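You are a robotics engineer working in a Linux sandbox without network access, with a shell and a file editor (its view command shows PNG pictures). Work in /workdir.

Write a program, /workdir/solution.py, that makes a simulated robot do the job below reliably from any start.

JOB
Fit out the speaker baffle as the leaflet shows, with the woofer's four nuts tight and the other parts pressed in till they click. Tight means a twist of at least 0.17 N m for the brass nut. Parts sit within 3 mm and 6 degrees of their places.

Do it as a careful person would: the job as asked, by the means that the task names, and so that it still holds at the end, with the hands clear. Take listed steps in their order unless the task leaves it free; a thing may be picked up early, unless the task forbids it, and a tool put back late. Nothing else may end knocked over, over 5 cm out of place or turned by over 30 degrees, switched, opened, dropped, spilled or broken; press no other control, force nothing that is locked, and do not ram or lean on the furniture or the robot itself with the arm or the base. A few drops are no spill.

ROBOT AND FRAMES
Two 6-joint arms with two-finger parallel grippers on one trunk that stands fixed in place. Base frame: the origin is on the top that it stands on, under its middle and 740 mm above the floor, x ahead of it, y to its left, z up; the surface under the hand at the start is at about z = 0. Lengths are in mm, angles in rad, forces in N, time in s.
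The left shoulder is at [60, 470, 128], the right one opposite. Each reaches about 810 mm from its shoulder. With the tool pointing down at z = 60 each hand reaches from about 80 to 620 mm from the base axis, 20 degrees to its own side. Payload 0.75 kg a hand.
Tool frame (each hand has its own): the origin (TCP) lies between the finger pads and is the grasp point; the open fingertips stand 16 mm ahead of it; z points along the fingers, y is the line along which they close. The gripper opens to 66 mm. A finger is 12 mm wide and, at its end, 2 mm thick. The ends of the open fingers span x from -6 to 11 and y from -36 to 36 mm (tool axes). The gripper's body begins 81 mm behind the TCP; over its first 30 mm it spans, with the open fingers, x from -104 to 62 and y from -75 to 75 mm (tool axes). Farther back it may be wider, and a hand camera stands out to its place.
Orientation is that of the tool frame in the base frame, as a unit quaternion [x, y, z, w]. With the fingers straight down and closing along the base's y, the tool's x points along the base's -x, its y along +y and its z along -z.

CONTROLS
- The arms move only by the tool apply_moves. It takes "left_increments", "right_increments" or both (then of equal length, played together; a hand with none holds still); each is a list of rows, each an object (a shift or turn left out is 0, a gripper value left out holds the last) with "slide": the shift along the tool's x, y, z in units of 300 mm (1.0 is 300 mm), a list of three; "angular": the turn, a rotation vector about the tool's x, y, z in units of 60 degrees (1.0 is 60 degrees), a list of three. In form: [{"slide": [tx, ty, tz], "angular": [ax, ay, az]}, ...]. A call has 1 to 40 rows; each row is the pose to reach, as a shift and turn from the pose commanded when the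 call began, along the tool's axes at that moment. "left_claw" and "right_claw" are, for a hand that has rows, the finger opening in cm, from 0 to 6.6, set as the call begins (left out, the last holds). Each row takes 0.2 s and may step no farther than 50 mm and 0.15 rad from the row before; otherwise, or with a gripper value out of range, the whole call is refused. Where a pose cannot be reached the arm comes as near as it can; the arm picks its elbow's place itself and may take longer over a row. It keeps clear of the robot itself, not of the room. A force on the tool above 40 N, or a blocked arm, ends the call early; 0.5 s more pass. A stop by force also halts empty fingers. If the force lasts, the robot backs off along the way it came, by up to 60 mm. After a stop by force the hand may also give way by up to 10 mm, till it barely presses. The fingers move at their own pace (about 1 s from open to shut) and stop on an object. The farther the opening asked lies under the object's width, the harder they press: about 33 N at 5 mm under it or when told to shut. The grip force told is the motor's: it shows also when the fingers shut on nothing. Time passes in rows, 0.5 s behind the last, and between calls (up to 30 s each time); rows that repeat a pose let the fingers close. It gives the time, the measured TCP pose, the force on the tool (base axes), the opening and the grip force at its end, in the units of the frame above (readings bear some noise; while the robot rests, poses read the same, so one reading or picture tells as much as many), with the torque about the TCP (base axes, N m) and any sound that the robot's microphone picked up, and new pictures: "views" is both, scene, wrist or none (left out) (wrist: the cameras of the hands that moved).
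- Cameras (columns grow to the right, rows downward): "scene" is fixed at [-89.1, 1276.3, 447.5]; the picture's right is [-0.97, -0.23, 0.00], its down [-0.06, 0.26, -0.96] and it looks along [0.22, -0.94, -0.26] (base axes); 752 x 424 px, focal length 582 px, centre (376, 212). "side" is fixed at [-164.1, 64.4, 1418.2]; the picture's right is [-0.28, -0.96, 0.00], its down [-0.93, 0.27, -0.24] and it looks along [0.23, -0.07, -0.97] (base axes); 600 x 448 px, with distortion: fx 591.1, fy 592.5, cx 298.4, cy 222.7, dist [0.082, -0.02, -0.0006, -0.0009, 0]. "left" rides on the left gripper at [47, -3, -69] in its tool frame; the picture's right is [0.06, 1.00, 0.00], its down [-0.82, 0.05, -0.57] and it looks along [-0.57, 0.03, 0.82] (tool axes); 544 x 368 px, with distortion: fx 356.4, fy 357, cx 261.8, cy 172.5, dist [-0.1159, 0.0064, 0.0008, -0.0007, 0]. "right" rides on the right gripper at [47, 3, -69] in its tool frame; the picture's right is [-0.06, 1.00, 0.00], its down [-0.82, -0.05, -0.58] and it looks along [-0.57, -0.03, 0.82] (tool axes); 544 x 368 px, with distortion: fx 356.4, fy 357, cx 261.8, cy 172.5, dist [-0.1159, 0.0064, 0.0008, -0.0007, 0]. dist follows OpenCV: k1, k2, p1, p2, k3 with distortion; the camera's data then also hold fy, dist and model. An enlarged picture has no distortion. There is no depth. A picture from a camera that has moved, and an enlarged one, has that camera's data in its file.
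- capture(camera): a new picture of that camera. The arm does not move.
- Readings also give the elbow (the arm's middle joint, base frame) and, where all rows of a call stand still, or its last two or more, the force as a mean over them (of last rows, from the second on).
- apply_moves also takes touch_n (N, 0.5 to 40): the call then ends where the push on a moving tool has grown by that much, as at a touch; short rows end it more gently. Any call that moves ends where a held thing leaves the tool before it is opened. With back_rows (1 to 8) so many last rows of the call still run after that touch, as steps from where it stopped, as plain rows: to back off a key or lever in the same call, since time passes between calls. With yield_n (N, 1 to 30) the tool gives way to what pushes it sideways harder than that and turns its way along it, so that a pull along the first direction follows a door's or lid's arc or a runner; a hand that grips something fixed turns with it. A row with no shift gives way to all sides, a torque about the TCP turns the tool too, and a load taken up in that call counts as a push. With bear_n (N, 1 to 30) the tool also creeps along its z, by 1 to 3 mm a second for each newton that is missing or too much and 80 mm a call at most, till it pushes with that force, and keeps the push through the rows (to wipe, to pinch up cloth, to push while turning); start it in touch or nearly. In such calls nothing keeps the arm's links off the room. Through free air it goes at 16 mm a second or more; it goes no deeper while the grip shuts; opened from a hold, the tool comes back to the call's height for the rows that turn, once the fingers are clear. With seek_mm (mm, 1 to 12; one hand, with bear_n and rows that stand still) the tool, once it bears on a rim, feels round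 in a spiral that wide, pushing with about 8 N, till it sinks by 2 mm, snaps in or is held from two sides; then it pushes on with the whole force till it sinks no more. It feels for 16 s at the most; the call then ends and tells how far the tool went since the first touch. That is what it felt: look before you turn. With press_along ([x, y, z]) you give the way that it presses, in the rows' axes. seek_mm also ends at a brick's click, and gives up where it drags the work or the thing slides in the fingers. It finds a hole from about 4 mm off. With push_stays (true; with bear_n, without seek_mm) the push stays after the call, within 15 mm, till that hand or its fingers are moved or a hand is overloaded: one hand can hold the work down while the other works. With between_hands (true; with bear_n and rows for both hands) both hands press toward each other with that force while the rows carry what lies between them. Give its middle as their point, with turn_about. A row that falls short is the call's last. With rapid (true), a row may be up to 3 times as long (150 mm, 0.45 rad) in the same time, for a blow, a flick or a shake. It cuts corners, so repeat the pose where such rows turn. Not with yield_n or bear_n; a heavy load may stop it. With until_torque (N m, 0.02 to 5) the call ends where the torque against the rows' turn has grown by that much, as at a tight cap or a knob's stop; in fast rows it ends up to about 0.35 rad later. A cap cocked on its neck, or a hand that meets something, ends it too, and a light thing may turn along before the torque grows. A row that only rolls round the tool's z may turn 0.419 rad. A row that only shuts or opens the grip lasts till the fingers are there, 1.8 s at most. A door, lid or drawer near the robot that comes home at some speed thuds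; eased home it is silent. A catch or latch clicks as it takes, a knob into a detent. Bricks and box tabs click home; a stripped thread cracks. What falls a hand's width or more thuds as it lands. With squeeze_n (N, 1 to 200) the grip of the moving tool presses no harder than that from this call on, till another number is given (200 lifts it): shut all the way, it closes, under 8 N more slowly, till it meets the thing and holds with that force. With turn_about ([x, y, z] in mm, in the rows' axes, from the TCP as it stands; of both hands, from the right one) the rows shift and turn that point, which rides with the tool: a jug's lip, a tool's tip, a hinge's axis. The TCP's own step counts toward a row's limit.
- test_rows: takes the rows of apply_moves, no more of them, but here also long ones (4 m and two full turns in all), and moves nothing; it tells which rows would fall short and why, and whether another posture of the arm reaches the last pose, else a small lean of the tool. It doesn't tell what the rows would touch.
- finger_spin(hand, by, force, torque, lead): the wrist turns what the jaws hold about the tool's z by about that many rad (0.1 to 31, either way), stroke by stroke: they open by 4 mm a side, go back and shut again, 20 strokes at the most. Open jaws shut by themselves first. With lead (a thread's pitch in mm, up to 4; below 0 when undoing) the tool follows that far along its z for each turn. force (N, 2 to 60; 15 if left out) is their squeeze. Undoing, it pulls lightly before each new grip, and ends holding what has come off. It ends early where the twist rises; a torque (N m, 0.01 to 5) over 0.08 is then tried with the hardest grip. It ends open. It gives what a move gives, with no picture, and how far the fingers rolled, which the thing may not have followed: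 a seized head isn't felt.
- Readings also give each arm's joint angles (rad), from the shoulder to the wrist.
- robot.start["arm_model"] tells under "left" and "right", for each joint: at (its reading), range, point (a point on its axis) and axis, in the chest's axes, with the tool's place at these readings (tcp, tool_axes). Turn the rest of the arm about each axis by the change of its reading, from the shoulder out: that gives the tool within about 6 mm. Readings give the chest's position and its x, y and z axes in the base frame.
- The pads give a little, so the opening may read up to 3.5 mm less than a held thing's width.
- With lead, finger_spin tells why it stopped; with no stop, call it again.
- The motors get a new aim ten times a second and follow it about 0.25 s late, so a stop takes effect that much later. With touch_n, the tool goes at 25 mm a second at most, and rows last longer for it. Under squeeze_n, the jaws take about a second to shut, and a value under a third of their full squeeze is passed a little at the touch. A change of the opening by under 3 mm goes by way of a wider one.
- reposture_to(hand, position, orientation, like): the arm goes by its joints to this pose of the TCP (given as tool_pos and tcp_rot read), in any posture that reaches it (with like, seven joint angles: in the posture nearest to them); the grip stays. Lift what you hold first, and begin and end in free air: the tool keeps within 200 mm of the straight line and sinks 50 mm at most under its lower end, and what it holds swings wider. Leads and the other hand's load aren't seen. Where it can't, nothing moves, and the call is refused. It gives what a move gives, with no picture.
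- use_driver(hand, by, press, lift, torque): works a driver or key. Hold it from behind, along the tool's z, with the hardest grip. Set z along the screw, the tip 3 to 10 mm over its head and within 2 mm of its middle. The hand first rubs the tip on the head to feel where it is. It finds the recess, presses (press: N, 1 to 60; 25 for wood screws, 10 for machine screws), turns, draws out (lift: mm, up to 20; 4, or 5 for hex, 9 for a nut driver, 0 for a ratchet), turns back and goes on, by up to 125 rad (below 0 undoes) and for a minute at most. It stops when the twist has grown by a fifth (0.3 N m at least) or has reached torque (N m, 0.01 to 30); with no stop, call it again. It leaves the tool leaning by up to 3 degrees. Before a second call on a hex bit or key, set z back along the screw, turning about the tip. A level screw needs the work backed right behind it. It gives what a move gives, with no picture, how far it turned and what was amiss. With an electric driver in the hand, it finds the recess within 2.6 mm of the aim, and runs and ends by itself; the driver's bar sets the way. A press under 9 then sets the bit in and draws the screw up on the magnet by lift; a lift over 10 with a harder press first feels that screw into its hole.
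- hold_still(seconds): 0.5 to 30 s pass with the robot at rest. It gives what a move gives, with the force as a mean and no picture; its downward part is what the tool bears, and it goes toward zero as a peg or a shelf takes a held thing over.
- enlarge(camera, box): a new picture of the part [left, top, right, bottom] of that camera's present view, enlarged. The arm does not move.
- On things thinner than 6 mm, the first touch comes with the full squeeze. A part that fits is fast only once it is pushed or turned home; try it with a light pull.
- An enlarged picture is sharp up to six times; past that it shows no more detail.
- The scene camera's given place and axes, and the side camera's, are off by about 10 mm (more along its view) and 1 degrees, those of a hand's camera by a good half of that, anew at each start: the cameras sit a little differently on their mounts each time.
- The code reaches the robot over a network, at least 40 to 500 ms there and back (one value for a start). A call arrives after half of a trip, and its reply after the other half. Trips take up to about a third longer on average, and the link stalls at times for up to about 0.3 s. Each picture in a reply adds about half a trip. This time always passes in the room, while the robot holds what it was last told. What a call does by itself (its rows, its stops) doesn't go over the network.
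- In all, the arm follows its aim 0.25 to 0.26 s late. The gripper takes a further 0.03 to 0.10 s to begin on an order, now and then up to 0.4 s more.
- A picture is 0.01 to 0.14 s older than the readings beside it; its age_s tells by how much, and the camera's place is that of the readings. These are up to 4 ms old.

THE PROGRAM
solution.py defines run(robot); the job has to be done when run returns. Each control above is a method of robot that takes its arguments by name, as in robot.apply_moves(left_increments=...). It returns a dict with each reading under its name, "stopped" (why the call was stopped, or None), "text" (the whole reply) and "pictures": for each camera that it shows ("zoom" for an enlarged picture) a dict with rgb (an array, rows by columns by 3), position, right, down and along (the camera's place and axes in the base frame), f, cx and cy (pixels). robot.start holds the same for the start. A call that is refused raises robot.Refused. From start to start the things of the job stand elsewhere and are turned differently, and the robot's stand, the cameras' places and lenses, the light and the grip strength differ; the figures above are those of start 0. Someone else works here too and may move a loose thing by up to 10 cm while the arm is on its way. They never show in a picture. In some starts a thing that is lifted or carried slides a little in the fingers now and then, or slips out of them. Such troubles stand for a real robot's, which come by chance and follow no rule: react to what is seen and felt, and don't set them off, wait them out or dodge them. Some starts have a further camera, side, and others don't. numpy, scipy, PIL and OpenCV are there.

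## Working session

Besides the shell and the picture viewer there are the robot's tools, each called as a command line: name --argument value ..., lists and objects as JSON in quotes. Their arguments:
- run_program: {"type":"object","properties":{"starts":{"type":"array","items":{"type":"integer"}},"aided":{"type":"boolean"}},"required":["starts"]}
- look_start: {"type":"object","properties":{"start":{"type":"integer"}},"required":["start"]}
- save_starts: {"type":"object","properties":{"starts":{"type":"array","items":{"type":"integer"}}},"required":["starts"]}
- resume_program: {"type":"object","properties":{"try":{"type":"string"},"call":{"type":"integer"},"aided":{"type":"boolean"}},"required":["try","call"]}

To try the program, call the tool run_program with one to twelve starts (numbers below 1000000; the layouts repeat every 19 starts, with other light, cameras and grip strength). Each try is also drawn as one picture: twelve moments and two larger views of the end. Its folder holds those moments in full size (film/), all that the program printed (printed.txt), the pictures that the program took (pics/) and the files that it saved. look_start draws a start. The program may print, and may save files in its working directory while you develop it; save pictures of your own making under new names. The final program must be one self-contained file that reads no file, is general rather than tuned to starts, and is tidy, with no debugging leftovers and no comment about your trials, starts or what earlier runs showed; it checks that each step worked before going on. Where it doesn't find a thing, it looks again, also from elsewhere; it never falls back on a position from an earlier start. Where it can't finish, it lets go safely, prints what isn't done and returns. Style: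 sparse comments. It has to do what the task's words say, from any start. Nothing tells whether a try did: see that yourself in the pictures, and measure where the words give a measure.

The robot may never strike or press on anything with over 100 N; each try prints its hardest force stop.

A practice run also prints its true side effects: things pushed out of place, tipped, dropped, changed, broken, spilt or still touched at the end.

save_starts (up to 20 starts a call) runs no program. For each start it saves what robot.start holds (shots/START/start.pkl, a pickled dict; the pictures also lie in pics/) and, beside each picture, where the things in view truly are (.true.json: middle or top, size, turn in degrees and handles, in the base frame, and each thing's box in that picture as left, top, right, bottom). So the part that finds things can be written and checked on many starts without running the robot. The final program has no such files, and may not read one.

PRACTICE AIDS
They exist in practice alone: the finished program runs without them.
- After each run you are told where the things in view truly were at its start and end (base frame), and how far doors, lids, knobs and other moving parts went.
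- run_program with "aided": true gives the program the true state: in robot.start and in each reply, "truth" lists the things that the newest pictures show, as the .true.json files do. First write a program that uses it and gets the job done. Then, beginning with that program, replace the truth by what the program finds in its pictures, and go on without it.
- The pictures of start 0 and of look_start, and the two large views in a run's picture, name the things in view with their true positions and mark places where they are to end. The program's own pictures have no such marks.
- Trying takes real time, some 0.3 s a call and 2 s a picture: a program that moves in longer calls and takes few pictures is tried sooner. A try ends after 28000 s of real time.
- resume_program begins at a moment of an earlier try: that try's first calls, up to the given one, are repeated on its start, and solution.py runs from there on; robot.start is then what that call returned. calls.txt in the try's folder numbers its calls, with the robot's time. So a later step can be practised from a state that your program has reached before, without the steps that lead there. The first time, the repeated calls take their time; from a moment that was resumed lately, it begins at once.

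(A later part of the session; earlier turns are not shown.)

View /workdir/start0/pics/000_side.png

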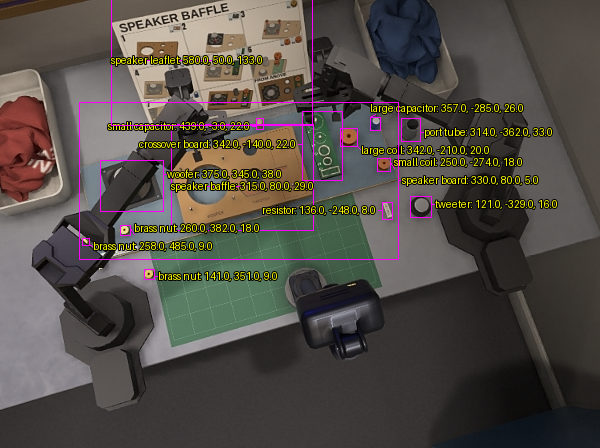

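run_program --starts '[3,7,12,16,0,1,2,5,10,11,15,18]' --aided true

```text
start 3: the program ran to its end; ended at 74 s after 35 calls; force stops 0; side effects: none; picture: runs/009_start3/film.png
truly, at the start (base frame, mm): speaker baffle middle [265.0, 180.0, 29.0], turned -90.0 degrees; woofer middle [325.0, 445.0, 38.0], turned -86.0 degrees; brass nut middle [197.0, 478.0, 18.0], turned -2.0 degrees; brass nut middle [65.0, 607.0, 9.0], turned 178.0 degrees; brass nut middle [389.0, 272.0, 18.0], turned -170.0 degrees; brass nut middle [247.0, 555.0, 18.0], turned 121.0 degrees; tweeter middle [363.0, -115.0, 25.0], turned -90.0 degrees; port tube middle [33.0, -198.0, 33.0], turned -129.0 degrees; crossover board middle [292.0, -40.0, 22.0], turned -90.0 degrees; large coil middle [250.0, -314.0, 11.0], turned 149.0 degrees; small coil middle [302.0, -135.0, 18.0], turned -127.0 degrees; large capacitor middle [245.0, -168.0, 26.0], turned -90.0 degrees; small capacitor middle [192.0, -226.0, 13.0], turned -140.0 degrees; resistor middle [303.0, -184.0, 17.0], turned 159.0 degrees; speaker leaflet middle [534.0, 215.0, 133.0], turned -93.0 degrees; speaker board middle [280.0, 180.0, 5.0], turned -90.0 degrees
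truly, at the end (base frame, mm): speaker baffle middle [265.0, 180.0, 29.0], turned -90.0 degrees; woofer middle [325.0, 445.0, 38.0], turned -86.0 degrees; brass nut middle [197.0, 478.0, 18.0], turned -2.0 degrees; brass nut middle [65.0, 607.0, 9.0], turned 178.0 degrees; brass nut middle [389.0, 272.0, 18.0], turned -170.0 degrees; brass nut middle [247.0, 555.0, 18.0], turned 121.0 degrees; tweeter middle [363.0, -115.0, 25.0], turned -90.0 degrees; port tube middle [33.0, -198.0, 33.0], turned -129.0 degrees; crossover board middle [292.0, -40.0, 22.0], turned -90.0 degrees; large coil middle [250.0, -314.0, 11.0], turned 149.0 degrees; small coil middle [302.0, -135.0, 18.0], turned -127.0 degrees; large capacitor middle [245.0, -168.0, 26.0], turned -90.0 degrees; small capacitor middle [192.0, -226.0, 13.0], turned -140.0 degrees; resistor middle [303.0, -184.0, 17.0], turned 159.0 degrees; blue t-shirt middle [495.0, -314.0, 60.0]; laundry tub middle [485.0, -313.0, 40.0], turned -90.0 degrees

start 7: the program ran to its end; ended at 66 s after 35 calls; force stops 1, the hardest at 40 N; side effects: none; picture: runs/009_start7/film.png
truly, at the start (base frame, mm): speaker baffle middle [315.0, -20.0, 29.0], turned -90.0 degrees; woofer middle [375.0, 245.0, 38.0], turned -86.0 degrees; brass nut middle [467.0, 30.0, 9.0], turned 39.0 degrees; brass nut middle [172.0, 261.0, 9.0], turned -127.0 degrees; brass nut middle [146.0, 317.0, 9.0], turned -111.0 degrees; brass nut middle [313.0, 389.0, 9.0], turned -134.0 degrees; tweeter middle [413.0, -315.0, 25.0], turned -90.0 degrees; port tube middle [223.0, -478.0, 18.0], turned -172.0 degrees; crossover board middle [342.0, -240.0, 22.0], turned -90.0 degrees; large coil middle [338.0, -351.0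, 20.0], turned -123.0 degrees; small coil middle [286.0, -414.0, 13.0], turned -167.0 degrees; large capacitor middle [399.0, -383.0, 26.0], turned 17.0 degrees; small capacitor middle [213.0, -355.0, 22.0], turned 162.0 degrees; resistor middle [165.0, -126.0, 8.0], turned -161.0 degrees; speaker board middle [330.0, -20.0, 5.0], turned -90.0 degrees; blue t-shirt middle [545.0, -514.0, 60.0]
truly, at the end (base frame, mm): speaker baffle middle [315.0, -20.0, 29.0], turned -90.0 degrees; woofer middle [375.0, 245.0, 38.0], turned -86.0 degrees; brass nut middle [467.0, 30.0, 9.0], turned 39.0 degrees; brass nut middle [172.0, 261.0, 9.0], turned -127.0 degrees; brass nut middle [146.0, 317.0, 9.0], turned -111.0 degrees; brass nut middle [313.0, 389.0, 9.0], turned -134.0 degrees; tweeter middle [413.0, -315.0, 25.0], turned -90.0 degrees; port tube middle [223.0, -478.0, 18.0], turned -172.0 degrees; crossover board middle [342.0, -240.0, 22.0], turned -90.0 degrees; large coil middle [338.0, -351.0, 20.0], turned -123.0 degrees; small coil middle [286.0, -414.0, 13.0], turned -167.0 degrees; large capacitor middle [399.0, -383.0, 26.0], turned 17.0 degrees; small capacitor middle [213.0, -355.0, 22.0], turned 162.0 degrees; resistor middle [165.0, -126.0, 8.0], turned -161.0 degrees; red t-shirt middle [538.0, 468.0, 50.0]; laundry tub middle [535.0, 473.0, 40.0], turned -90.0 degrees

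start 12: the program ran to its end; ended at 646 s after 292 calls; force stops 0; side effects: none; picture: runs/009_start12/film.png
truly, at the start (base frame, mm): speaker baffle middle [265.0, -170.0, 29.0], turned -90.0 degrees; woofer middle [325.0, 95.0, 38.0], turned -86.0 degrees; brass nut middle [210.0, 30.0, 18.0], turned -90.0 degrees; brass nut middle [178.0, 185.0, 18.0], turned -75.0 degrees; brass nut middle [235.0, 234.0, 9.0], turned 20.0 degrees; brass nut middle [71.0, 181.0, 9.0], turned -145.0 degrees; tweeter middle [363.0, -465.0, 25.0], turned -90.0 degrees; port tube middle [317.0, -543.0, 42.0], turned -1.0 degrees; crossover board middle [292.0, -390.0, 22.0], turned -90.0 degrees; large coil middle [292.0, -460.0, 20.0], turned -90.0 degrees; small coil middle [102.0, -613.0, 9.0], turned -62.0 degrees; large capacitor middle [220.0, -578.0, 17.0], turned 175.0 degrees; small capacitor middle [208.0, -635.0, 13.0], turned -27.0 degrees; resistor middle [232.0, -525.0, 17.0], turned -180.0 degrees; red t-shirt middle [488.0, 318.0, 50.0]; laundry tub middle [485.0, 323.0, 40.0], turned -90.0 degrees
truly, at the end (base frame, mm): speaker baffle middle [269.0, -171.0, 29.0], turned -92.0 degrees; woofer middle [272.0, -90.0, 62.0], turned -92.0 degrees; brass nut middle [220.0, -35.0, 44.0], turned -153.0 degrees; brass nut middle [326.0, -38.0, 48.0], turned -22.0 degrees; brass nut middle [323.0, -144.0, 44.0], turned -6.0 degrees; brass nut middle [217.0, -141.0, 46.0], turned 66.0 degrees; tweeter middle [363.0, -465.0, 25.0], turned -90.0 degrees; port tube middle [317.0, -543.0, 42.0], turned -1.0 degrees; crossover board middle [293.0, -390.0, 22.0], turned -90.0 degrees; large coil middle [292.0, -460.0, 20.0], turned -90.0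 degrees; small coil middle [102.0, -613.0, 9.0], turned -62.0 degrees; large capacitor middle [220.0, -578.0, 17.0], turned 175.0 degrees; small capacitor middle [208.0, -635.0, 13.0], turned -27.0 degrees; resistor middle [232.0, -525.0, 17.0], turned -180.0 degrees; red t-shirt middle [488.0, 318.0, 50.0]; laundry tub middle [485.0, 323.0, 40.0], turned -90.0 degrees

start 16: the program ran to its end; ended at 67 s after 35 calls; force stops 0; side effects: none; picture: runs/009_start16/film.png
truly, at the start (base frame, mm): speaker baffle middle [315.0, 180.0, 29.0], turned -90.0 degrees; woofer middle [375.0, 445.0, 38.0], turned -86.0 degrees; brass nut middle [350.0, 556.0, 18.0], turned 152.0 degrees; brass nut middle [129.0, 78.0, 9.0], turned -6.0 degrees; brass nut middle [478.0, 281.0, 9.0], turned -130.0 degrees; brass nut middle [253.0, 492.0, 18.0], turned -87.0 degrees; tweeter middle [463.0, 66.0, 23.0], turned -95.0 degrees; port tube middle [126.0, -177.0, 33.0], turned -105.0 degrees; crossover board middle [342.0, -40.0, 22.0], turned -90.0 degrees; large coil middle [342.0, -110.0, 20.0], turned -90.0 degrees; small coil middle [272.0, -263.0, 9.0], turned -92.0 degrees; large capacitor middle [262.0, -225.0, 11.0], turned -177.0 degrees; small capacitor middle [289.0, -155.0, 22.0], turned 160.0 degrees; resistor middle [334.0, -166.0, 17.0], turned -154.0 degrees; speaker board middle [330.0, 180.0, 5.0], turned -90.0 degrees; speaker leaflet middle [610.0, 160.0, 133.0], turned -90.0 degrees
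truly, at the end (base frame, mm): speaker baffle middle [315.0, 180.0, 29.0], turned -90.0 degrees; woofer middle [375.0, 445.0, 38.0], turned -86.0 degrees; brass nut middle [350.0, 556.0, 18.0], turned 152.0 degrees; brass nut middle [129.0, 78.0, 9.0], turned -6.0 degrees; brass nut middle [478.0, 281.0, 9.0], turned -130.0 degrees; brass nut middle [253.0, 492.0, 18.0], turned -87.0 degrees; tweeter middle [463.0, 66.0, 23.0], turned -95.0 degrees; port tube middle [126.0, -177.0, 33.0], turned -105.0 degrees; crossover board middle [342.0, -40.0, 22.0], turned -90.0 degrees; large coil middle [342.0, -110.0, 20.0], turned -90.0 degrees; small coil middle [272.0, -263.0, 9.0], turned -92.0 degrees; large capacitor middle [262.0, -225.0, 11.0], turned -177.0 degrees; small capacitor middle [289.0, -155.0, 22.0], turned 160.0 degrees; resistor middle [334.0, -166.0, 17.0], turned -154.0 degrees; blue t-shirt middle [545.0, -314.0, 60.0]; laundry tub middle [535.0, -313.0, 40.0], turned -90.0 degrees

start 0: the program ran to its end; ended at 67 s after 35 calls; force stops 0; side effects: none; picture: runs/009_start0/film.png
truly, at the start (base frame, mm): speaker baffle middle [315.0, 80.0, 29.0], turned -90.0 degrees; woofer middle [375.0, 345.0, 38.0], turned -86.0 degrees; brass nut middle [196.0, 457.0, 10.0], turned -167.0 degrees; brass nut middle [141.0, 351.0, 9.0], turned 54.0 degrees; brass nut middle [258.0, 485.0, 9.0], turned -165.0 degrees; brass nut middle [260.0, 382.0, 18.0], turned -78.0 degrees; tweeter middle [121.0, -329.0, 16.0], turned -14.0 degrees; port tube middle [314.0, -362.0, 33.0], turned -6.0 degrees; crossover board middle [342.0, -140.0, 22.0], turned -90.0 degrees; large coil middle [342.0, -210.0, 20.0], turned -90.0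 degrees; small coil middle [250.0, -274.0, 18.0], turned -165.0 degrees; large capacitor middle [357.0, -285.0, 26.0], turned 50.0 degrees; small capacitor middle [439.0, -3.0, 22.0], turned 18.0 degrees; resistor middle [136.0, -248.0, 8.0], turned 1.0 degrees; speaker board middle [330.0, 80.0, 5.0], turned -90.0 degrees; speaker leaflet middle [580.0, 50.0, 133.0], turned -93.0 degrees
truly, at the end (base frame, mm): speaker baffle middle [315.0, 80.0, 29.0], turned -90.0 degrees; woofer middle [375.0, 345.0, 38.0], turned -86.0 degrees; brass nut middle [196.0, 457.0, 10.0], turned -167.0 degrees; brass nut middle [141.0, 351.0, 9.0], turned 54.0 degrees; brass nut middle [258.0, 485.0, 9.0], turned -165.0 degrees; brass nut middle [260.0, 382.0, 18.0], turned -78.0 degrees; tweeter middle [121.0, -329.0, 16.0], turned -14.0 degrees; port tube middle [314.0, -362.0, 33.0], turned -6.0 degrees; crossover board middle [342.0, -140.0, 22.0], turned -90.0 degrees; large coil middle [342.0, -210.0, 20.0], turned -90.0 degrees; small coil middle [250.0, -274.0, 18.0], turned -165.0 degrees; large capacitor middle [357.0, -285.0, 26.0], turned 50.0 degrees; small capacitor middle [439.0, -3.0, 22.0], turned 18.0 degrees; resistor middle [136.0, -248.0, 8.0], turned 1.0 degrees; red t-shirt middle [538.0, 568.0, 50.0]; blue t-shirt middle [545.0, -414.0, 60.0]

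start 1: the program ran to its end; ended at 82 s after 35 calls; force stops 0; side effects: none; picture: runs/009_start1/film.png
truly, at the start (base frame, mm): speaker baffle middle [315.0, 30.0, 29.0], turned -90.0 degrees; woofer middle [375.0, 295.0, 38.0], turned -86.0 degrees; brass nut middle [477.0, 150.0, 11.0], turned -87.0 degrees; brass nut middle [196.0, 389.0, 10.0], turned -9.0 degrees; brass nut middle [316.0, 465.0, 9.0], turned -83.0 degrees; brass nut middle [288.0, 390.0, 18.0], turned -157.0 degrees; tweeter middle [413.0, -265.0, 25.0], turned -90.0 degrees; port tube middle [393.0, -338.0, 42.0], turned -83.0 degrees; crossover board middle [342.0, -190.0, 22.0], turned -90.0 degrees; large coil middle [342.0, -260.0, 20.0], turned -90.0 degrees; small coil middle [273.0, -368.0, 9.0], turned -169.0 degrees; large capacitor middle [237.0, -440.0, 17.0], turned 165.0 degrees; small capacitor middle [166.0, -366.0, 13.0], turned -60.0 degrees; resistor middle [182.0, -324.0, 6.0], turned -66.0 degrees; speaker board middle [330.0, 30.0, 5.0], turned -90.0 degrees; speaker leaflet middle [599.0, 50.0, 133.0], turned -92.0 degrees
truly, at the end (base frame, mm): speaker baffle middle [315.0, 30.0, 29.0], turned -90.0 degrees; woofer middle [375.0, 295.0, 38.0], turned -86.0 degrees; brass nut middle [477.0, 150.0, 11.0], turned -87.0 degrees; brass nut middle [196.0, 389.0, 10.0], turned -9.0 degrees; brass nut middle [316.0, 465.0, 9.0], turned -83.0 degrees; brass nut middle [288.0, 390.0, 18.0], turned -157.0 degrees; tweeter middle [413.0, -265.0, 25.0], turned -90.0 degrees; port tube middle [393.0, -338.0, 42.0], turned -83.0 degrees; crossover board middle [342.0, -190.0, 22.0], turned -90.0 degrees; large coil middle [342.0, -260.0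, 20.0], turned -90.0 degrees; small coil middle [273.0, -368.0, 9.0], turned -169.0 degrees; large capacitor middle [237.0, -440.0, 17.0], turned 165.0 degrees; small capacitor middle [166.0, -366.0, 13.0], turned -60.0 degrees; resistor middle [182.0, -324.0, 6.0], turned -66.0 degrees; red t-shirt middle [538.0, 518.0, 50.0]; laundry tub middle [535.0, 523.0, 40.0], turned -90.0 degrees

start 2: the program ran to its end; ended at 70 s after 35 calls; force stops 0; side effects: none; picture: runs/009_start2/film.png
truly, at the start (base frame, mm): speaker baffle middle [265.0, 30.0, 29.0], turned -90.0 degrees; woofer middle [325.0, 295.0, 38.0], turned -86.0 degrees; brass nut middle [128.0, 54.0, 9.0], turned 87.0 degrees; brass nut middle [268.0, 431.0, 9.0], turned -26.0 degrees; brass nut middle [83.0, 348.0, 9.0], turned 20.0 degrees; brass nut middle [230.0, 386.0, 18.0], turned -118.0 degrees; tweeter middle [363.0, -265.0, 25.0], turned -90.0 degrees; port tube middle [315.0, -325.0, 42.0], turned -90.0 degrees; crossover board middle [292.0, -190.0, 22.0], turned -90.0 degrees; large coil middle [238.0, -364.0, 16.0], turned 42.0 degrees; small coil middle [253.0, -257.0, 18.0], turned -128.0 degrees; large capacitor middle [435.0, -135.0, 11.0], turned 91.0 degrees; small capacitor middle [10.0, -306.0, 13.0], turned 118.0 degrees; resistor middle [163.0, -369.0, 6.0], turned -152.0 degrees; speaker board middle [280.0, 30.0, 5.0], turned -90.0 degrees; speaker leaflet middle [556.0, -5.0, 133.0], turned -90.0 degrees
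truly, at the end (base frame, mm): speaker baffle middle [265.0, 30.0, 29.0], turned -90.0 degrees; woofer middle [325.0, 295.0, 38.0], turned -86.0 degrees; brass nut middle [128.0, 54.0, 9.0], turned 87.0 degrees; brass nut middle [268.0, 431.0, 9.0], turned -26.0 degrees; brass nut middle [83.0, 348.0, 9.0], turned 20.0 degrees; brass nut middle [230.0, 386.0, 18.0], turned -118.0 degrees; tweeter middle [363.0, -265.0, 25.0], turned -90.0 degrees; port tube middle [315.0, -325.0, 42.0], turned -90.0 degrees; crossover board middle [292.0, -190.0, 22.0], turned -90.0 degrees; large coil middle [238.0, -364.0, 16.0], turned 42.0 degrees; small coil middle [253.0, -257.0, 18.0], turned -128.0 degrees; large capacitor middle [435.0, -135.0, 11.0], turned 91.0 degrees; small capacitor middle [10.0, -306.0, 13.0], turned 118.0 degrees; resistor middle [163.0, -369.0, 6.0], turned -152.0 degrees; red t-shirt middle [488.0, 518.0, 50.0]; laundry tub middle [485.0, 523.0, 40.0], turned -90.0 degrees

start 5: the program ran to its end; ended at 67 s after 35 calls; force stops 0; side effects: none; picture: runs/009_start5/film.png
truly, at the start (base frame, mm): speaker baffle middle [315.0, 80.0, 29.0], turned -90.0 degrees; woofer middle [375.0, 345.0, 38.0], turned -86.0 degrees; brass nut middle [469.0, 70.0, 9.0], turned 68.0 degrees; brass nut middle [213.0, 373.0, 18.0], turned 145.0 degrees; brass nut middle [220.0, 521.0, 9.0], turned 46.0 degrees; brass nut middle [225.0, 477.0, 9.0], turned 4.0 degrees; tweeter middle [413.0, -215.0, 25.0], turned -90.0 degrees; port tube middle [118.0, -317.0, 19.0], turned -83.0 degrees; crossover board middle [342.0, -140.0, 22.0], turned -90.0 degrees; large coil middle [305.0, -207.0, 20.0], turned 167.0 degrees; small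 coil middle [252.0, -269.0, 18.0], turned 70.0 degrees; large capacitor middle [259.0, -321.0, 17.0], turned 151.0 degrees; small capacitor middle [258.0, -362.0, 13.0], turned -154.0 degrees; resistor middle [227.0, -203.0, 17.0], turned -87.0 degrees; speaker board middle [330.0, 80.0, 5.0], turned -90.0 degrees; speaker leaflet middle [595.0, 80.0, 133.0], turned -90.0 degrees
truly, at the end (base frame, mm): speaker baffle middle [315.0, 80.0, 29.0], turned -90.0 degrees; woofer middle [375.0, 345.0, 38.0], turned -86.0 degrees; brass nut middle [469.0, 70.0, 9.0], turned 68.0 degrees; brass nut middle [213.0, 373.0, 18.0], turned 145.0 degrees; brass nut middle [220.0, 521.0, 9.0], turned 46.0 degrees; brass nut middle [225.0, 477.0, 9.0], turned 4.0 degrees; tweeter middle [413.0, -215.0, 25.0], turned -90.0 degrees; port tube middle [118.0, -317.0, 19.0], turned -83.0 degrees; crossover board middle [342.0, -140.0, 22.0], turned -90.0 degrees; large coil middle [305.0, -207.0, 20.0], turned 167.0 degrees; small coil middle [252.0, -269.0, 18.0], turned 70.0 degrees; large capacitor middle [259.0, -321.0, 17.0], turned 151.0 degrees; small capacitor middle [258.0, -362.0, 13.0], turned -154.0 degrees; resistor middle [227.0, -203.0, 17.0], turned -87.0 degrees; red t-shirt middle [538.0, 568.0, 50.0]; blue t-shirt middle [545.0, -414.0, 60.0]

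start 10: the program ran to its end; ended at 416 s after 223 calls; force stops 4, the hardest at 47 N; side effects: none; picture: runs/009_start10/film.png
truly, at the start (base frame, mm): speaker baffle middle [315.0, -220.0, 29.0], turned -90.0 degrees; woofer middle [375.0, 45.0, 38.0], turned -86.0 degrees; brass nut middle [94.0, 135.0, 9.0], turned -93.0 degrees; brass nut middle [302.0, 211.0, 9.0], turned 164.0 degrees; brass nut middle [206.0, 70.0, 18.0], turned -179.0 degrees; brass nut middle [225.0, 175.0, 9.0], turned 173.0 degrees; tweeter middle [413.0, -515.0, 25.0], turned -90.0 degrees; port tube middle [365.0, -575.0, 42.0], turned -90.0 degrees; crossover board middle [369.0, -430.0, 22.0], turned 86.0 degrees; large coil middle [342.0, -510.0, 20.0], turned -90.0 degrees; small coil middle [93.0, -579.0, 9.0], turned -117.0 degrees; large capacitor middle [241.0, -581.0, 26.0], turned -70.0 degrees; small capacitor middle [218.0, -647.0, 13.0], turned -109.0 degrees; resistor middle [288.0, -626.0, 8.0], turned 71.0 degrees; red t-shirt middle [538.0, 268.0, 50.0]; laundry tub middle [535.0, 273.0, 40.0], turned -90.0 degrees
truly, at the end (base frame, mm): speaker baffle middle [316.0, -219.0, 29.0], turned -90.0 degrees; woofer middle [375.0, 46.0, 38.0], turned -86.0 degrees; brass nut middle [94.0, 135.0, 9.0], turned -93.0 degrees; brass nut middle [302.0, 211.0, 9.0], turned 164.0 degrees; brass nut middle [206.0, 70.0, 18.0], turned -179.0 degrees; brass nut middle [225.0, 175.0, 9.0], turned 173.0 degrees; tweeter middle [304.0, -253.0, 39.0], turned 121.0 degrees; port tube middle [366.0, -574.0, 42.0], turned -90.0 degrees; crossover board middle [316.0, -338.0, 46.0], turned -90.0 degrees; large coil middle [380.0, -338.0, 56.0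], turned 117.0 degrees; small coil middle [93.0, -579.0, 9.0], turned -117.0 degrees; large capacitor middle [298.0, -338.0, 62.0], turned -4.0 degrees; small capacitor middle [268.0, -338.0, 58.0], turned -24.0 degrees; resistor middle [241.0, -345.0, 55.0], turned 90.0 degrees; speaker board middle [331.0, -219.0, 5.0], turned -90.0 degrees; red t-shirt middle [538.0, 268.0, 50.0]

start 11: the program ran to its end; ended at 73 s after 35 calls; force stops 1, the hardest at 40 N; side effects: none; picture: runs/009_start11/film.png
truly, at the start (base frame, mm): speaker baffle middle [315.0, 80.0, 29.0], turned -90.0 degrees; woofer middle [375.0, 345.0, 38.0], turned -86.0 degrees; brass nut middle [210.0, 453.0, 18.0], turned 91.0 degrees; brass nut middle [290.0, 502.0, 9.0], turned -27.0 degrees; brass nut middle [168.0, 361.0, 9.0], turned -92.0 degrees; brass nut middle [267.0, 315.0, 18.0], turned 13.0 degrees; tweeter middle [224.0, -382.0, 16.0], turned -52.0 degrees; port tube middle [387.0, -271.0, 42.0], turned 19.0 degrees; crossover board middle [342.0, -140.0, 22.0], turned -90.0 degrees; large coil middle [342.0, -210.0, 20.0], turned -90.0 degrees; small coil middle [249.0, -284.0, 18.0], turned 85.0 degrees; large capacitor middle [467.0, -16.0, 17.0], turned 134.0 degrees; small capacitor middle [183.0, -275.0, 8.0], turned 77.0 degrees; resistor middle [306.0, -370.0, 8.0], turned -65.0 degrees; speaker board middle [330.0, 80.0, 5.0], turned -90.0 degrees; speaker leaflet middle [611.0, 117.0, 133.0], turned -91.0 degrees
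truly, at the end (base frame, mm): speaker baffle middle [315.0, 80.0, 29.0], turned -90.0 degrees; woofer middle [375.0, 345.0, 38.0], turned -86.0 degrees; brass nut middle [210.0, 453.0, 18.0], turned 91.0 degrees; brass nut middle [290.0, 502.0, 9.0], turned -27.0 degrees; brass nut middle [168.0, 361.0, 9.0], turned -92.0 degrees; brass nut middle [267.0, 315.0, 18.0], turned 13.0 degrees; tweeter middle [224.0, -382.0, 16.0], turned -52.0 degrees; port tube middle [387.0, -271.0, 42.0], turned 19.0 degrees; crossover board middle [342.0, -140.0, 22.0], turned -90.0 degrees; large coil middle [342.0, -210.0, 20.0], turned -90.0 degrees; small coil middle [249.0, -284.0, 18.0], turned 85.0 degrees; large capacitor middle [467.0, -16.0, 17.0], turned 134.0 degrees; small capacitor middle [183.0, -275.0, 8.0], turned 77.0 degrees; resistor middle [306.0, -370.0, 8.0], turned -65.0 degrees; blue t-shirt middle [545.0, -414.0, 60.0]; red t-shirt middle [538.0, 568.0, 50.0]

start 15: the program ran to its end; ended at 407 s after 212 calls; force stops 4, the hardest at 49 N; side effects: none; picture: runs/009_start15/film.png
truly, at the start (base frame, mm): speaker baffle middle [315.0, -220.0, 29.0], turned -90.0 degrees; woofer middle [346.0, 86.0, 38.0], turned -2.0 degrees; brass nut middle [452.0, -65.0, 18.0], turned 116.0 degrees; brass nut middle [219.0, 92.0, 18.0], turned -170.0 degrees; brass nut middle [278.0, 249.0, 9.0], turned 98.0 degrees; brass nut middle [128.0, 115.0, 9.0], turned 157.0 degrees; tweeter middle [462.0, -331.0, 23.0], turned -12.0 degrees; port tube middle [305.0, -618.0, 33.0], turned 11.0 degrees; crossover board middle [342.0, -440.0, 22.0], turned -90.0 degrees; large coil middle [344.0, -530.0, 20.0], turned -145.0 degrees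; small coil middle [278.0, -505.0, 18.0], turned -90.0 degrees; large capacitor middle [216.0, -628.0, 17.0], turned -10.0 degrees; small capacitor middle [474.0, -417.0, 8.0], turned -84.0 degrees; resistor middle [161.0, -600.0, 8.0], turned 101.0 degrees; red t-shirt middle [538.0, 268.0, 50.0]; laundry tub middle [535.0, 273.0, 40.0], turned -90.0 degrees
truly, at the end (base frame, mm): speaker baffle middle [316.0, -219.0, 29.0], turned -90.0 degrees; woofer middle [347.0, 86.0, 38.0], turned -2.0 degrees; brass nut middle [453.0, -65.0, 18.0], turned 117.0 degrees; brass nut middle [220.0, 92.0, 18.0], turned -170.0 degrees; brass nut middle [278.0, 249.0, 9.0], turned 98.0 degrees; brass nut middle [128.0, 115.0, 9.0], turned 157.0 degrees; tweeter middle [304.0, -254.0, 39.0], turned -134.0 degrees; port tube middle [376.0, -261.0, 52.0], turned 133.0 degrees; crossover board middle [317.0, -338.0, 46.0], turned -90.0 degrees; large coil middle [381.0, -338.0, 56.0], turned 13.0 degrees; small coil middle [335.0, -338.0, 54.0], turned -45.0 degrees; large capacitor middle [298.0, -339.0, 62.0], turned 75.0 degrees; small capacitor middle [474.0, -417.0, 8.0], turned -84.0 degrees; resistor middle [173.0, -506.0, 8.0], turned 101.0 degrees; speaker board middle [331.0, -220.0, 5.0], turned -90.0 degrees; red t-shirt middle [538.0, 268.0, 50.0]

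start 18: the program ran to its end; ended at 58 s after 33 calls; force stops 1, the hardest at 40 N; side effects: none; picture: runs/009_start18/film.png
truly, at the start (base frame, mm): speaker baffle middle [265.0, 230.0, 29.0], turned -90.0 degrees; woofer middle [325.0, 495.0, 38.0], turned -86.0 degrees; brass nut middle [124.0, 600.0, 9.0], turned -128.0 degrees; brass nut middle [248.0, 633.0, 9.0], turned -77.0 degrees; brass nut middle [317.0, 596.0, 18.0], turned -172.0 degrees; brass nut middle [48.0, 644.0, 9.0], turned 10.0 degrees; tweeter middle [255.0, -227.0, 16.0], turned 90.0 degrees; port tube middle [173.0, -232.0, 18.0], turned -180.0 degrees; crossover board middle [292.0, 10.0, 22.0], turned -90.0 degrees; large coil middle [292.0, -60.0, 20.0], turned -90.0 degrees; small coil middle [180.0, -106.0, 18.0], turned -166.0 degrees; large capacitor middle [245.0, -118.0, 26.0], turned -90.0 degrees; small capacitor middle [383.0, 62.0, 22.0], turned 165.0 degrees; resistor middle [108.0, 275.0, 8.0], turned -71.0 degrees; blue t-shirt middle [495.0, -264.0, 60.0]; laundry tub middle [485.0, -263.0, 40.0], turned -90.0 degrees
truly, at the end (base frame, mm): speaker baffle middle [265.0, 230.0, 29.0], turned -90.0 degrees; woofer middle [325.0, 495.0, 38.0], turned -86.0 degrees; brass nut middle [124.0, 600.0, 9.0], turned -128.0 degrees; brass nut middle [248.0, 633.0, 9.0], turned -77.0 degrees; brass nut middle [317.0, 596.0, 18.0], turned -172.0 degrees; brass nut middle [48.0, 644.0, 9.0], turned 10.0 degrees; tweeter middle [255.0, -227.0, 16.0], turned 90.0 degrees; port tube middle [173.0, -232.0, 18.0], turned -180.0 degrees; crossover board middle [292.0, 10.0, 22.0], turned -90.0 degrees; large coil middle [292.0, -60.0, 20.0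], turned -90.0 degrees; small coil middle [180.0, -106.0, 18.0], turned -166.0 degrees; large capacitor middle [245.0, -118.0, 26.0], turned -90.0 degrees; small capacitor middle [383.0, 62.0, 22.0], turned 165.0 degrees; resistor middle [108.0, 275.0, 8.0], turned -71.0 degrees; blue t-shirt middle [495.0, -264.0, 60.0]; laundry tub middle [485.0, -263.0, 40.0], turned -90.0 degrees
```

```bash
cd /workdir; for s in 3 7 16 0 1 2 5 11 18; do echo == $s; tail -4 runs/009_start$s/out.txt | cut -c1-250; done
```

```text
== 3
  File "solution.py", line 635, in follow
    raise Setback('the %s hand was stopped: %s' % (self.side, reply['stopped']))
<run_path>.Setback: the right hand was stopped: stopped in row 4 (right hand): the arm was blocked; the commanded pose is now the measured one

== 7
  File "solution.py", line 635, in follow
    raise Setback('the %s hand was stopped: %s' % (self.side, reply['stopped']))
<run_path>.Setback: the right hand was stopped: stopped in row 15 (right hand): the force on the tool passed its limit at 40 N (the readings are from after the stop); the commanded pose is now the measured one

== 16
  File "solution.py", line 635, in follow
    raise Setback('the %s hand was stopped: %s' % (self.side, reply['stopped']))
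<run_path>.Setback: the right hand was stopped: stopped in row 4 (right hand): the arm was blocked (hand on something outside); the commanded pose is now the measured one

== 0
  File "solution.py", line 635, in follow
    raise Setback('the %s hand was stopped: %s' % (self.side, reply['stopped']))
<run_path>.Setback: the right hand was stopped: stopped in row 7 (right hand): the arm was blocked (hand on something outside); the commanded pose is now the measured one

== 1
  File "solution.py", line 635, in follow
    raise Setback('the %s hand was stopped: %s' % (self.side, reply['stopped']))
<run_path>.Setback: the right hand was stopped: stopped in row 10 (right hand): the arm was blocked (hand on something outside); the commanded pose is now the measured one

== 2
  File "solution.py", line 635, in follow
    raise Setback('the %s hand was stopped: %s' % (self.side, reply['stopped']))
<run_path>.Setback: the right hand was stopped: stopped in row 10 (right hand): the arm was blocked (hand on something outside); the commanded pose is now the measured one

== 5
  File "solution.py", line 635, in follow
    raise Setback('the %s hand was stopped: %s' % (self.side, reply['stopped']))
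<run_path>.Setback: the right hand was stopped: stopped in row 7 (right hand): the arm was blocked; the commanded pose is now the measured one

== 11
  File "solution.py", line 635, in follow
    raise Setback('the %s hand was stopped: %s' % (self.side, reply['stopped']))
<run_path>.Setback: the right hand was stopped: stopped in row 5 (right hand): the force on the tool passed its limit at 40 N (the readings are from after the stop); the commanded pose is now the measured one

== 18
  File "solution.py", line 635, in follow
    raise Setback('the %s hand was stopped: %s' % (self.side, reply['stopped']))
<run_path>.Setback: the right hand was stopped: stopped in row 7 (right hand): the force on the tool passed its limit at 40 N (the readings are from after the stop); the commanded pose is now the measured one
```

```bash
cd /workdir && cut -c1-230 runs/009_start10/out.txt
```

```text
baffle 9 [0.5 1.3 0.  0.  0.  0.5] 87.90
left [ 0.1 -0.1 -0.5] [ 1.4  0.1 -0.7 -2.2  2.6 -0.4  0.1 -0.1] [ 5.7  2.6 -3. ] [-0.2  0.  -0.3]
right [-0.1  0.1  1.7] [ 0.3  0.3 -0.3 -0.2 -0.6  0.5  0.1  0. ] [-8.6 -2.7  9.9] [-0.2  0.   0.6]
 truth ([365.0, -575.0, 42.0], 0, -90.0)
 recognise port tube moved [ 2.1  1.  -0.7] foot [ 366.9 -574.     8.3] tilt 0.38 0.37 337
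FAILED port tube Setback('the port tube is not where it was')
 truth ([413.0, -515.0, 25.0], 0, -90.0)
 recognise tweeter moved [ 1.9  1.4 -1.1] foot [ 414.8 -513.7    8.4] tilt 0.44 0.57 362
tweeter right final 2.31 lean 0.00 to [ 34.  -12.   14.1] tilt 0.00 t 105.90
 before grasp [ 0.9  0.2  0.   1.  -1.1  0. ] 0.56 290
 gripped 37.30 of 36.60 [ 0.1  1.6 -0.6]
 in hand [-0.8 -0.  -0.3 -0.  -2.6  0.1] [ 2.2 -0.  32. ] 0.56 190
 carrier [-0.1  0.1 -0.3] 0.71 184 0.70 184
 in hand [ 0.2  0.   0.5 -0.   0.5  0. ] [ 2.4 -0.  32.4] 0.54 191
 carrier [-0.5  0.1  0.7] 0.72 120 0.71 120
 hover [-0.8  0.7 14.7] [-2.8 -2.8 -1.9]
 lowered [0.3 0.3 4.4] [0.6 1.5 0.4]
   pushed [ 0.5  0.2 -0.1] [ 0.  -0.1 12.6]
   press 6 t 140.90 [ 0.6  0.3 -0.1] F [1.2 1.8 0. ] Mz -0.08 w 36.60 24.40 q5 -0.07 
   press 12 t 144.00 [ 0.9  0.6 -1. ] F [-3.3 -2.7 20.1] Mz -0.07 w 36.60 23.70 q5 -0.06 
   press 20 t 147.10 [ 0.9  0.7 -1. ] F [-3.2 -2.6 19.5] Mz -0.11 w 36.60 24.20 q5 -0.06 
   press 30 t 149.20 [ 1.8  1.4 -2.6] F [ 0.4 -1.1  5.2] Mz 0.03 w 36.60 23.80 q5 -0.06 stopped in row 8 (right hand): the force on the tool passed its limit at 41 N (the readings are from after the stop);=
 carrier [ 0.6  0.2 -0. ] 0.69 697 0.70 380
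 verify [0.2 0.  0.2] 0.38 0.63 truth ([303.0, -254.0, 39.0], 0, 121.0) ([315.0, -220.0, 29.0], -90.0)
 truth ([369.0, -430.0, 22.0], 0, 86.0)
 recognise crossover board moved [ 0.8  1.3 -1.3] foot [ 369.7 -428.5    7.7] tilt 0.80 0.81 534
crossover board right final 4.27 lean 12.00 to [120.   0.  24.] tilt 0.00 t 159.30
 before grasp [ 1.3 -0.2  1.  -1.1  0.1  0. ] 0.61 243
 gripped 53.60 of 54 [-2.6 -1.6 -1.2]
 in hand [ 1.9  0.1 -0.7 -0.7  0.7 -0.4] [-2.1  0.1 19.4] 0.81 176
 carrier [ 0.8  1.1 -2. ] 0.57 119 0.56 8
 in hand [-0.   0.   0.  -0.1  0.  -0. ] [-2.1  0.1 19.4] 0.75 176
 carrier [-1.1 -0.7  2.5] 0.46 62 0.51 39
 hover [ 0.3  0.2 13.1] [ 4.6  1.5 -1. ]
 lowered [0.1 0.7 2.6] [0.  0.6 2.4]
   pushed [-0.   0.5 -0.2] [ 1.3  2.5 14.4]
   press 6 t 189.10 [-0.   0.5 -0.1] F [ 0.2  1.  -0.9] Mz 0.11 w 53.60 23.70 q5 0.37 
   press 12 t 192.20 [ 0.1  0.5 -0.4] F [-2.3 -0.5 22.4] Mz 0.15 w 53.60 23.70 q5 0.37 
   press 20 t 195.30 [ 0.2  0.5 -0.4] F [-0.1  1.  21.5] Mz 0.17 w 53.60 24.00 q5 0.37 
   press 30 t 198.40 [ 0.6  0.6 -1.9] F [-3.  -2.2 30.9] Mz 0.12 w 53.60 24.10 q5 0.37 
 carrier [-0.5 -0.6 -0.4] 0.74 1007 0.73 264
 verify [-0.4 -0.2  0.7] 1.50 0.75 truth ([315.0, -339.0, 46.0], 0, -90.0) ([315.0, -220.0, 29.0], -90.0)
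 truth ([342.0, -510.0, 20.0], 0, -90.0)
 recognise large coil moved [2.  1.4 0.6] foot [ 344.  -508.7    9.6] tilt 0.36 0.71 279
large coil right final 2.32 lean 0.00 to [ 0.  63.5 11. ] tilt 0.00 t 209.70
 before grasp [ 0.1 -0.1  0.1 -0.1  0.1 -0. ] 0.73 244
 gripped 41.40 of 42 [ 0.  -0.8 -0. ]
 in hand [-0.4 -0.   0.6  0.2  0.1  0. ] [ 0.9 -0.  20.4] 0.69 215
 carrier [0.6 1.  0.3] 0.61 628 0.62 191
 in hand [ 0.1  0.   0.  -0.1  0.1  0. ] [ 0.9 -0.  20.4] 0.67 215
 carrier [ 0.4  0.2 -0.6] 0.60 575 0.62 202
 hover [-0.8  0.3 18.4] [ 3.2  1.8 -1.1]
 lowered [ 0.3 -0.4  8.5] [0.3 1.1 0.4]
   pushed [ 0.7 -0.2  0.5] [-0.3 -0.6 15.5]
   press 6 t 238.90 [ 0.4 -0.4  0.6] F [ 1.9  1.3 -1. ] Mz -0.03 w 41.40 23.80 q5 -2.23 
   press 12 t 241.90 [ 1.2 -0.3 -1.3] F [-1.1 -0.3 13.4] Mz 0.02 w 41.40 23.30 q5 -2.23 
   press 20 t 245.00 [ 1.8 -0.5 -3.3] F [-6.4 -2.3 25.7] Mz 0.05 w 41.40 23.70 q5 -2.23 
   press 30 t 248.10 [ 2.  -0.4 -3.4] F [-5.5 -1.7 30.9] Mz -0.02 w 41.40 24.00 q5 -2.23 heard: snap
 carrier [ 0.  -0.  -0.6] 0.66 1445 0.70 498
 verify [0.9 0.6 1.7] 0.28 0.57 truth ([380.0, -339.0, 56.0], 0, 116.0) ([316.0, -220.0, 29.0], -90.0)
 truth ([93.0, -579.0, 9.0], 0, -117.0)
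 recognise small coil moved [ 0.8 -2.3  1.1] foot [  94.  -582.4    1.1] tilt 6.80 0.80 135
small coil right final 3.26 lean 24.00 to [ 0.  17.9 11. ] tilt 0.00 t 262.50
 before grasp [-0.3  0.1 -0.   0.   0.   0. ] 0.81 132
 gripped 0.10 of 30 [ -1.6 -15.7 -85.8]
FAILED small coil Setback('the fingers missed the small coil')
 truth ([288.0, -626.0, 8.0], 0, 71.0)
 recognise resistor moved [ 3.9  7.3 -1.6] foot [ 291.7 -619.9   -1. ] tilt 9.41 0.62 133
resistor right final 2.61 lean 0.00 to [  0.  -75.1  11. ] tilt 0.00 t 281.00
 before grasp [ 1.  -0.6  0.4 -1.  -1.2 -0.1] 0.52 103
 gripped 11.10 of 12 [-1.5 -1.3  0.1]
 in hand [-0.2 -0.5 -1.4  3.6 -0.6 -0.4] [ 3.4 -0.5 21.5] 0.36 68
 carrier [0.2 1.1 1.2] 0.72 300 0.68 202
 in hand [-0.6  0.1 -2.6  0.9 -1.5 -0.1] [ 2.9 -0.4 18.8] 0.38 81
 carrier [0.1 0.2 0.8] 0.64 173 0.58 138
 hover [ 0.3 -0.1  9.2] [-2.3 -4.8  8. ]
 lowered [0.6 3.3 2.7] [-2.4  0.7 34. ]
   pushed [0.8 3.4 2.7] [-6.  -2.9 39.5]
   press 6 t 310.10 [0.1 1.1 3.2] F [-0.4 -0.2 10. ] Mz 0.04 w 11.10 23.90 q5 -0.98 
   press 12 t 313.10 [0.2 1.2 3.1] F [-1.4 -1.  13.8] Mz 0.01 w 11.10 24.60 q5 -0.98 
   press 20 t 316.30 [0.3 1.2 3. ] F [-1.9 -1.4 18.5] Mz -0.01 w 11.00 24.40 q5 -0.98 
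   press 30 t 317.70 [0.3 1.3 3.1] F [ 0.2 -0.3  7.6] Mz 0.05 w 11.10 24.10 q5 -0.98 stopped in row 4 (right hand): the force on the tool passed its limit at 43 N (the readings are from after the stop);=
 carrier [-0.2 -0.6 -0.6] 0.65 1054 0.72 314
 verify [-6.7 -0.1  3.9] 3.36 0.66 truth ([241.0, -346.0, 55.0], 9, 90.0) ([316.0, -219.0, 29.0], -90.0)
 truth ([218.0, -647.0, 13.0], 0, -109.0)
 recognise small capacitor moved [ 2.5 -0.8  0.3] foot [ 220.6 -647.9    0.7] tilt 0.56 0.70 145
small capacitor right final 1.64 lean 0.00 to [  0. -48.  11.] tilt 0.00 t 329.80
 before grasp [-0.2  0.   0.6 -0.4  0.2 -0. ] 0.68 142
 gripped 14.70 of 16 [-0.5  1.3  0.3]
 in hand [-1.3 -0.   0.5 -0.  -0.2  0. ] [ 2.1 -0.  25.9] 0.64 71
 carrier [-0.2 -0.2  0.8] 0.70 224 0.74 112
 in hand [-0.1  0.   0.3 -0.1  0.2 -0. ] [ 2.   0.  26.2] 0.67 72
 carrier [ 0.3  0.3 -0. ] 0.69 242 0.72 112
 hover [ 0.6 -1.4 10.7] [-4.2 -2.3 -0.9]
 lowered [0.3 0.5 2.6] [-1.4 -2.8  9.4]
   pushed [ 0.6  0.4 -1. ] [-2.7 -3.1  8.4]
   press 6 t 357.80 [ 0.6  0.4 -1.3] F [-0.6 -2.4  6.4] Mz -0.01 w 14.70 23.60 q5 0.02 
   press 12 t 360.90 [ 1.   0.9 -1.7] F [-3.5 -3.7 13.6] Mz -0.02 w 14.70 24.10 q5 0.02 
   press 20 t 364.00 [ 1.6  1.2 -3.1] F [-4.2 -3.5 18.9] Mz 0.03 w 14.70 24.50 q5 0.02 
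   press 30 t 365.40 [ 1.6  1.2 -3. ] F [-1.3  0.2  7.9] Mz 0.01 w 14.70 24.20 q5 0.02 stopped in row 4 (right hand): the force on the tool passed its limit at 47 N (the readings are from after the stop);=
 carrier [ 0.1  0.2 -0.8] 0.60 1433 0.70 335
 verify [4.7 0.9 4.9] 6.12 0.64 truth ([268.0, -338.0, 58.0], 1, -24.0) ([316.0, -219.0, 29.0], -90.0)
 truth ([242.0, -581.0, 26.0], 0, -70.0)
 recognise large capacitor moved [ 2.6  0.4 -0.3] foot [ 243.7 -580.7    9.1] tilt 0.39 0.62 196
large capacitor right final 1.39 lean 0.00 to [  0. -19.  11.] tilt 0.00 t 375.90
 before grasp [-0.1 -0.2  0.6  0.  -0.1  0. ] 0.56 190
 gripped 20.50 of 22 [ 1.2 -0.2  0. ]
 in hand [-0.6 -0.   2.4 -0.1  0.1 -0. ] [ 0.3 -0.  29.1] 0.64 107
 carrier [ 0.1 -0.2  0.4] 0.70 268 0.75 101
 in hand [ 0.1  0.  -0.2 -0.1 -0.   0. ] [ 0.4  0.  28.9] 0.65 106
 carrier [-0.1  0.1  0.1] 0.63 270 0.73 100
 hover [-0.1  0.7 10.9] [-5.3 -2.8  0.3]
 lowered [0.3 0.2 3.3] [-0.5 -0.1  8.4]
   pushed [0.6 0.4 0.2] [-0.8 -0.4  8.1]
   press 6 t 401.10 [ 0.7  0.4 -0.2] F [ 0.  -1.8  7.9] Mz 0.01 w 20.40 24.20 q5 -0.03 
   press 12 t 404.20 [ 1.  -0.1 -0.8] F [ 0.2  0.  11.7] Mz 0.00 w 20.40 24.40 q5 -0.03 
   press 20 t 407.20 [ 2.2  1.  -2.9] F [-5.9 -1.6 22.9] Mz 0.03 w 20.80 24.00 q5 -0.03 
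   press 30 t 408.70 [ 3.1  1.3 -5.4] F [-0.7 -0.7  4.6] Mz 0.00 w 20.80 24.30 q5 -0.03 stopped in row 4 (right hand): the force on the tool passed its limit at 44 N (the readings are from after the stop);=
 carrier [ 0.1 -0.2 -0.6] 0.62 1199 0.73 219
 verify [2.8 2.6 3.6] 4.39 0.63 truth ([298.0, -338.0, 62.0], 0, -4.0) ([316.0, -219.0, 29.0], -90.0)
```

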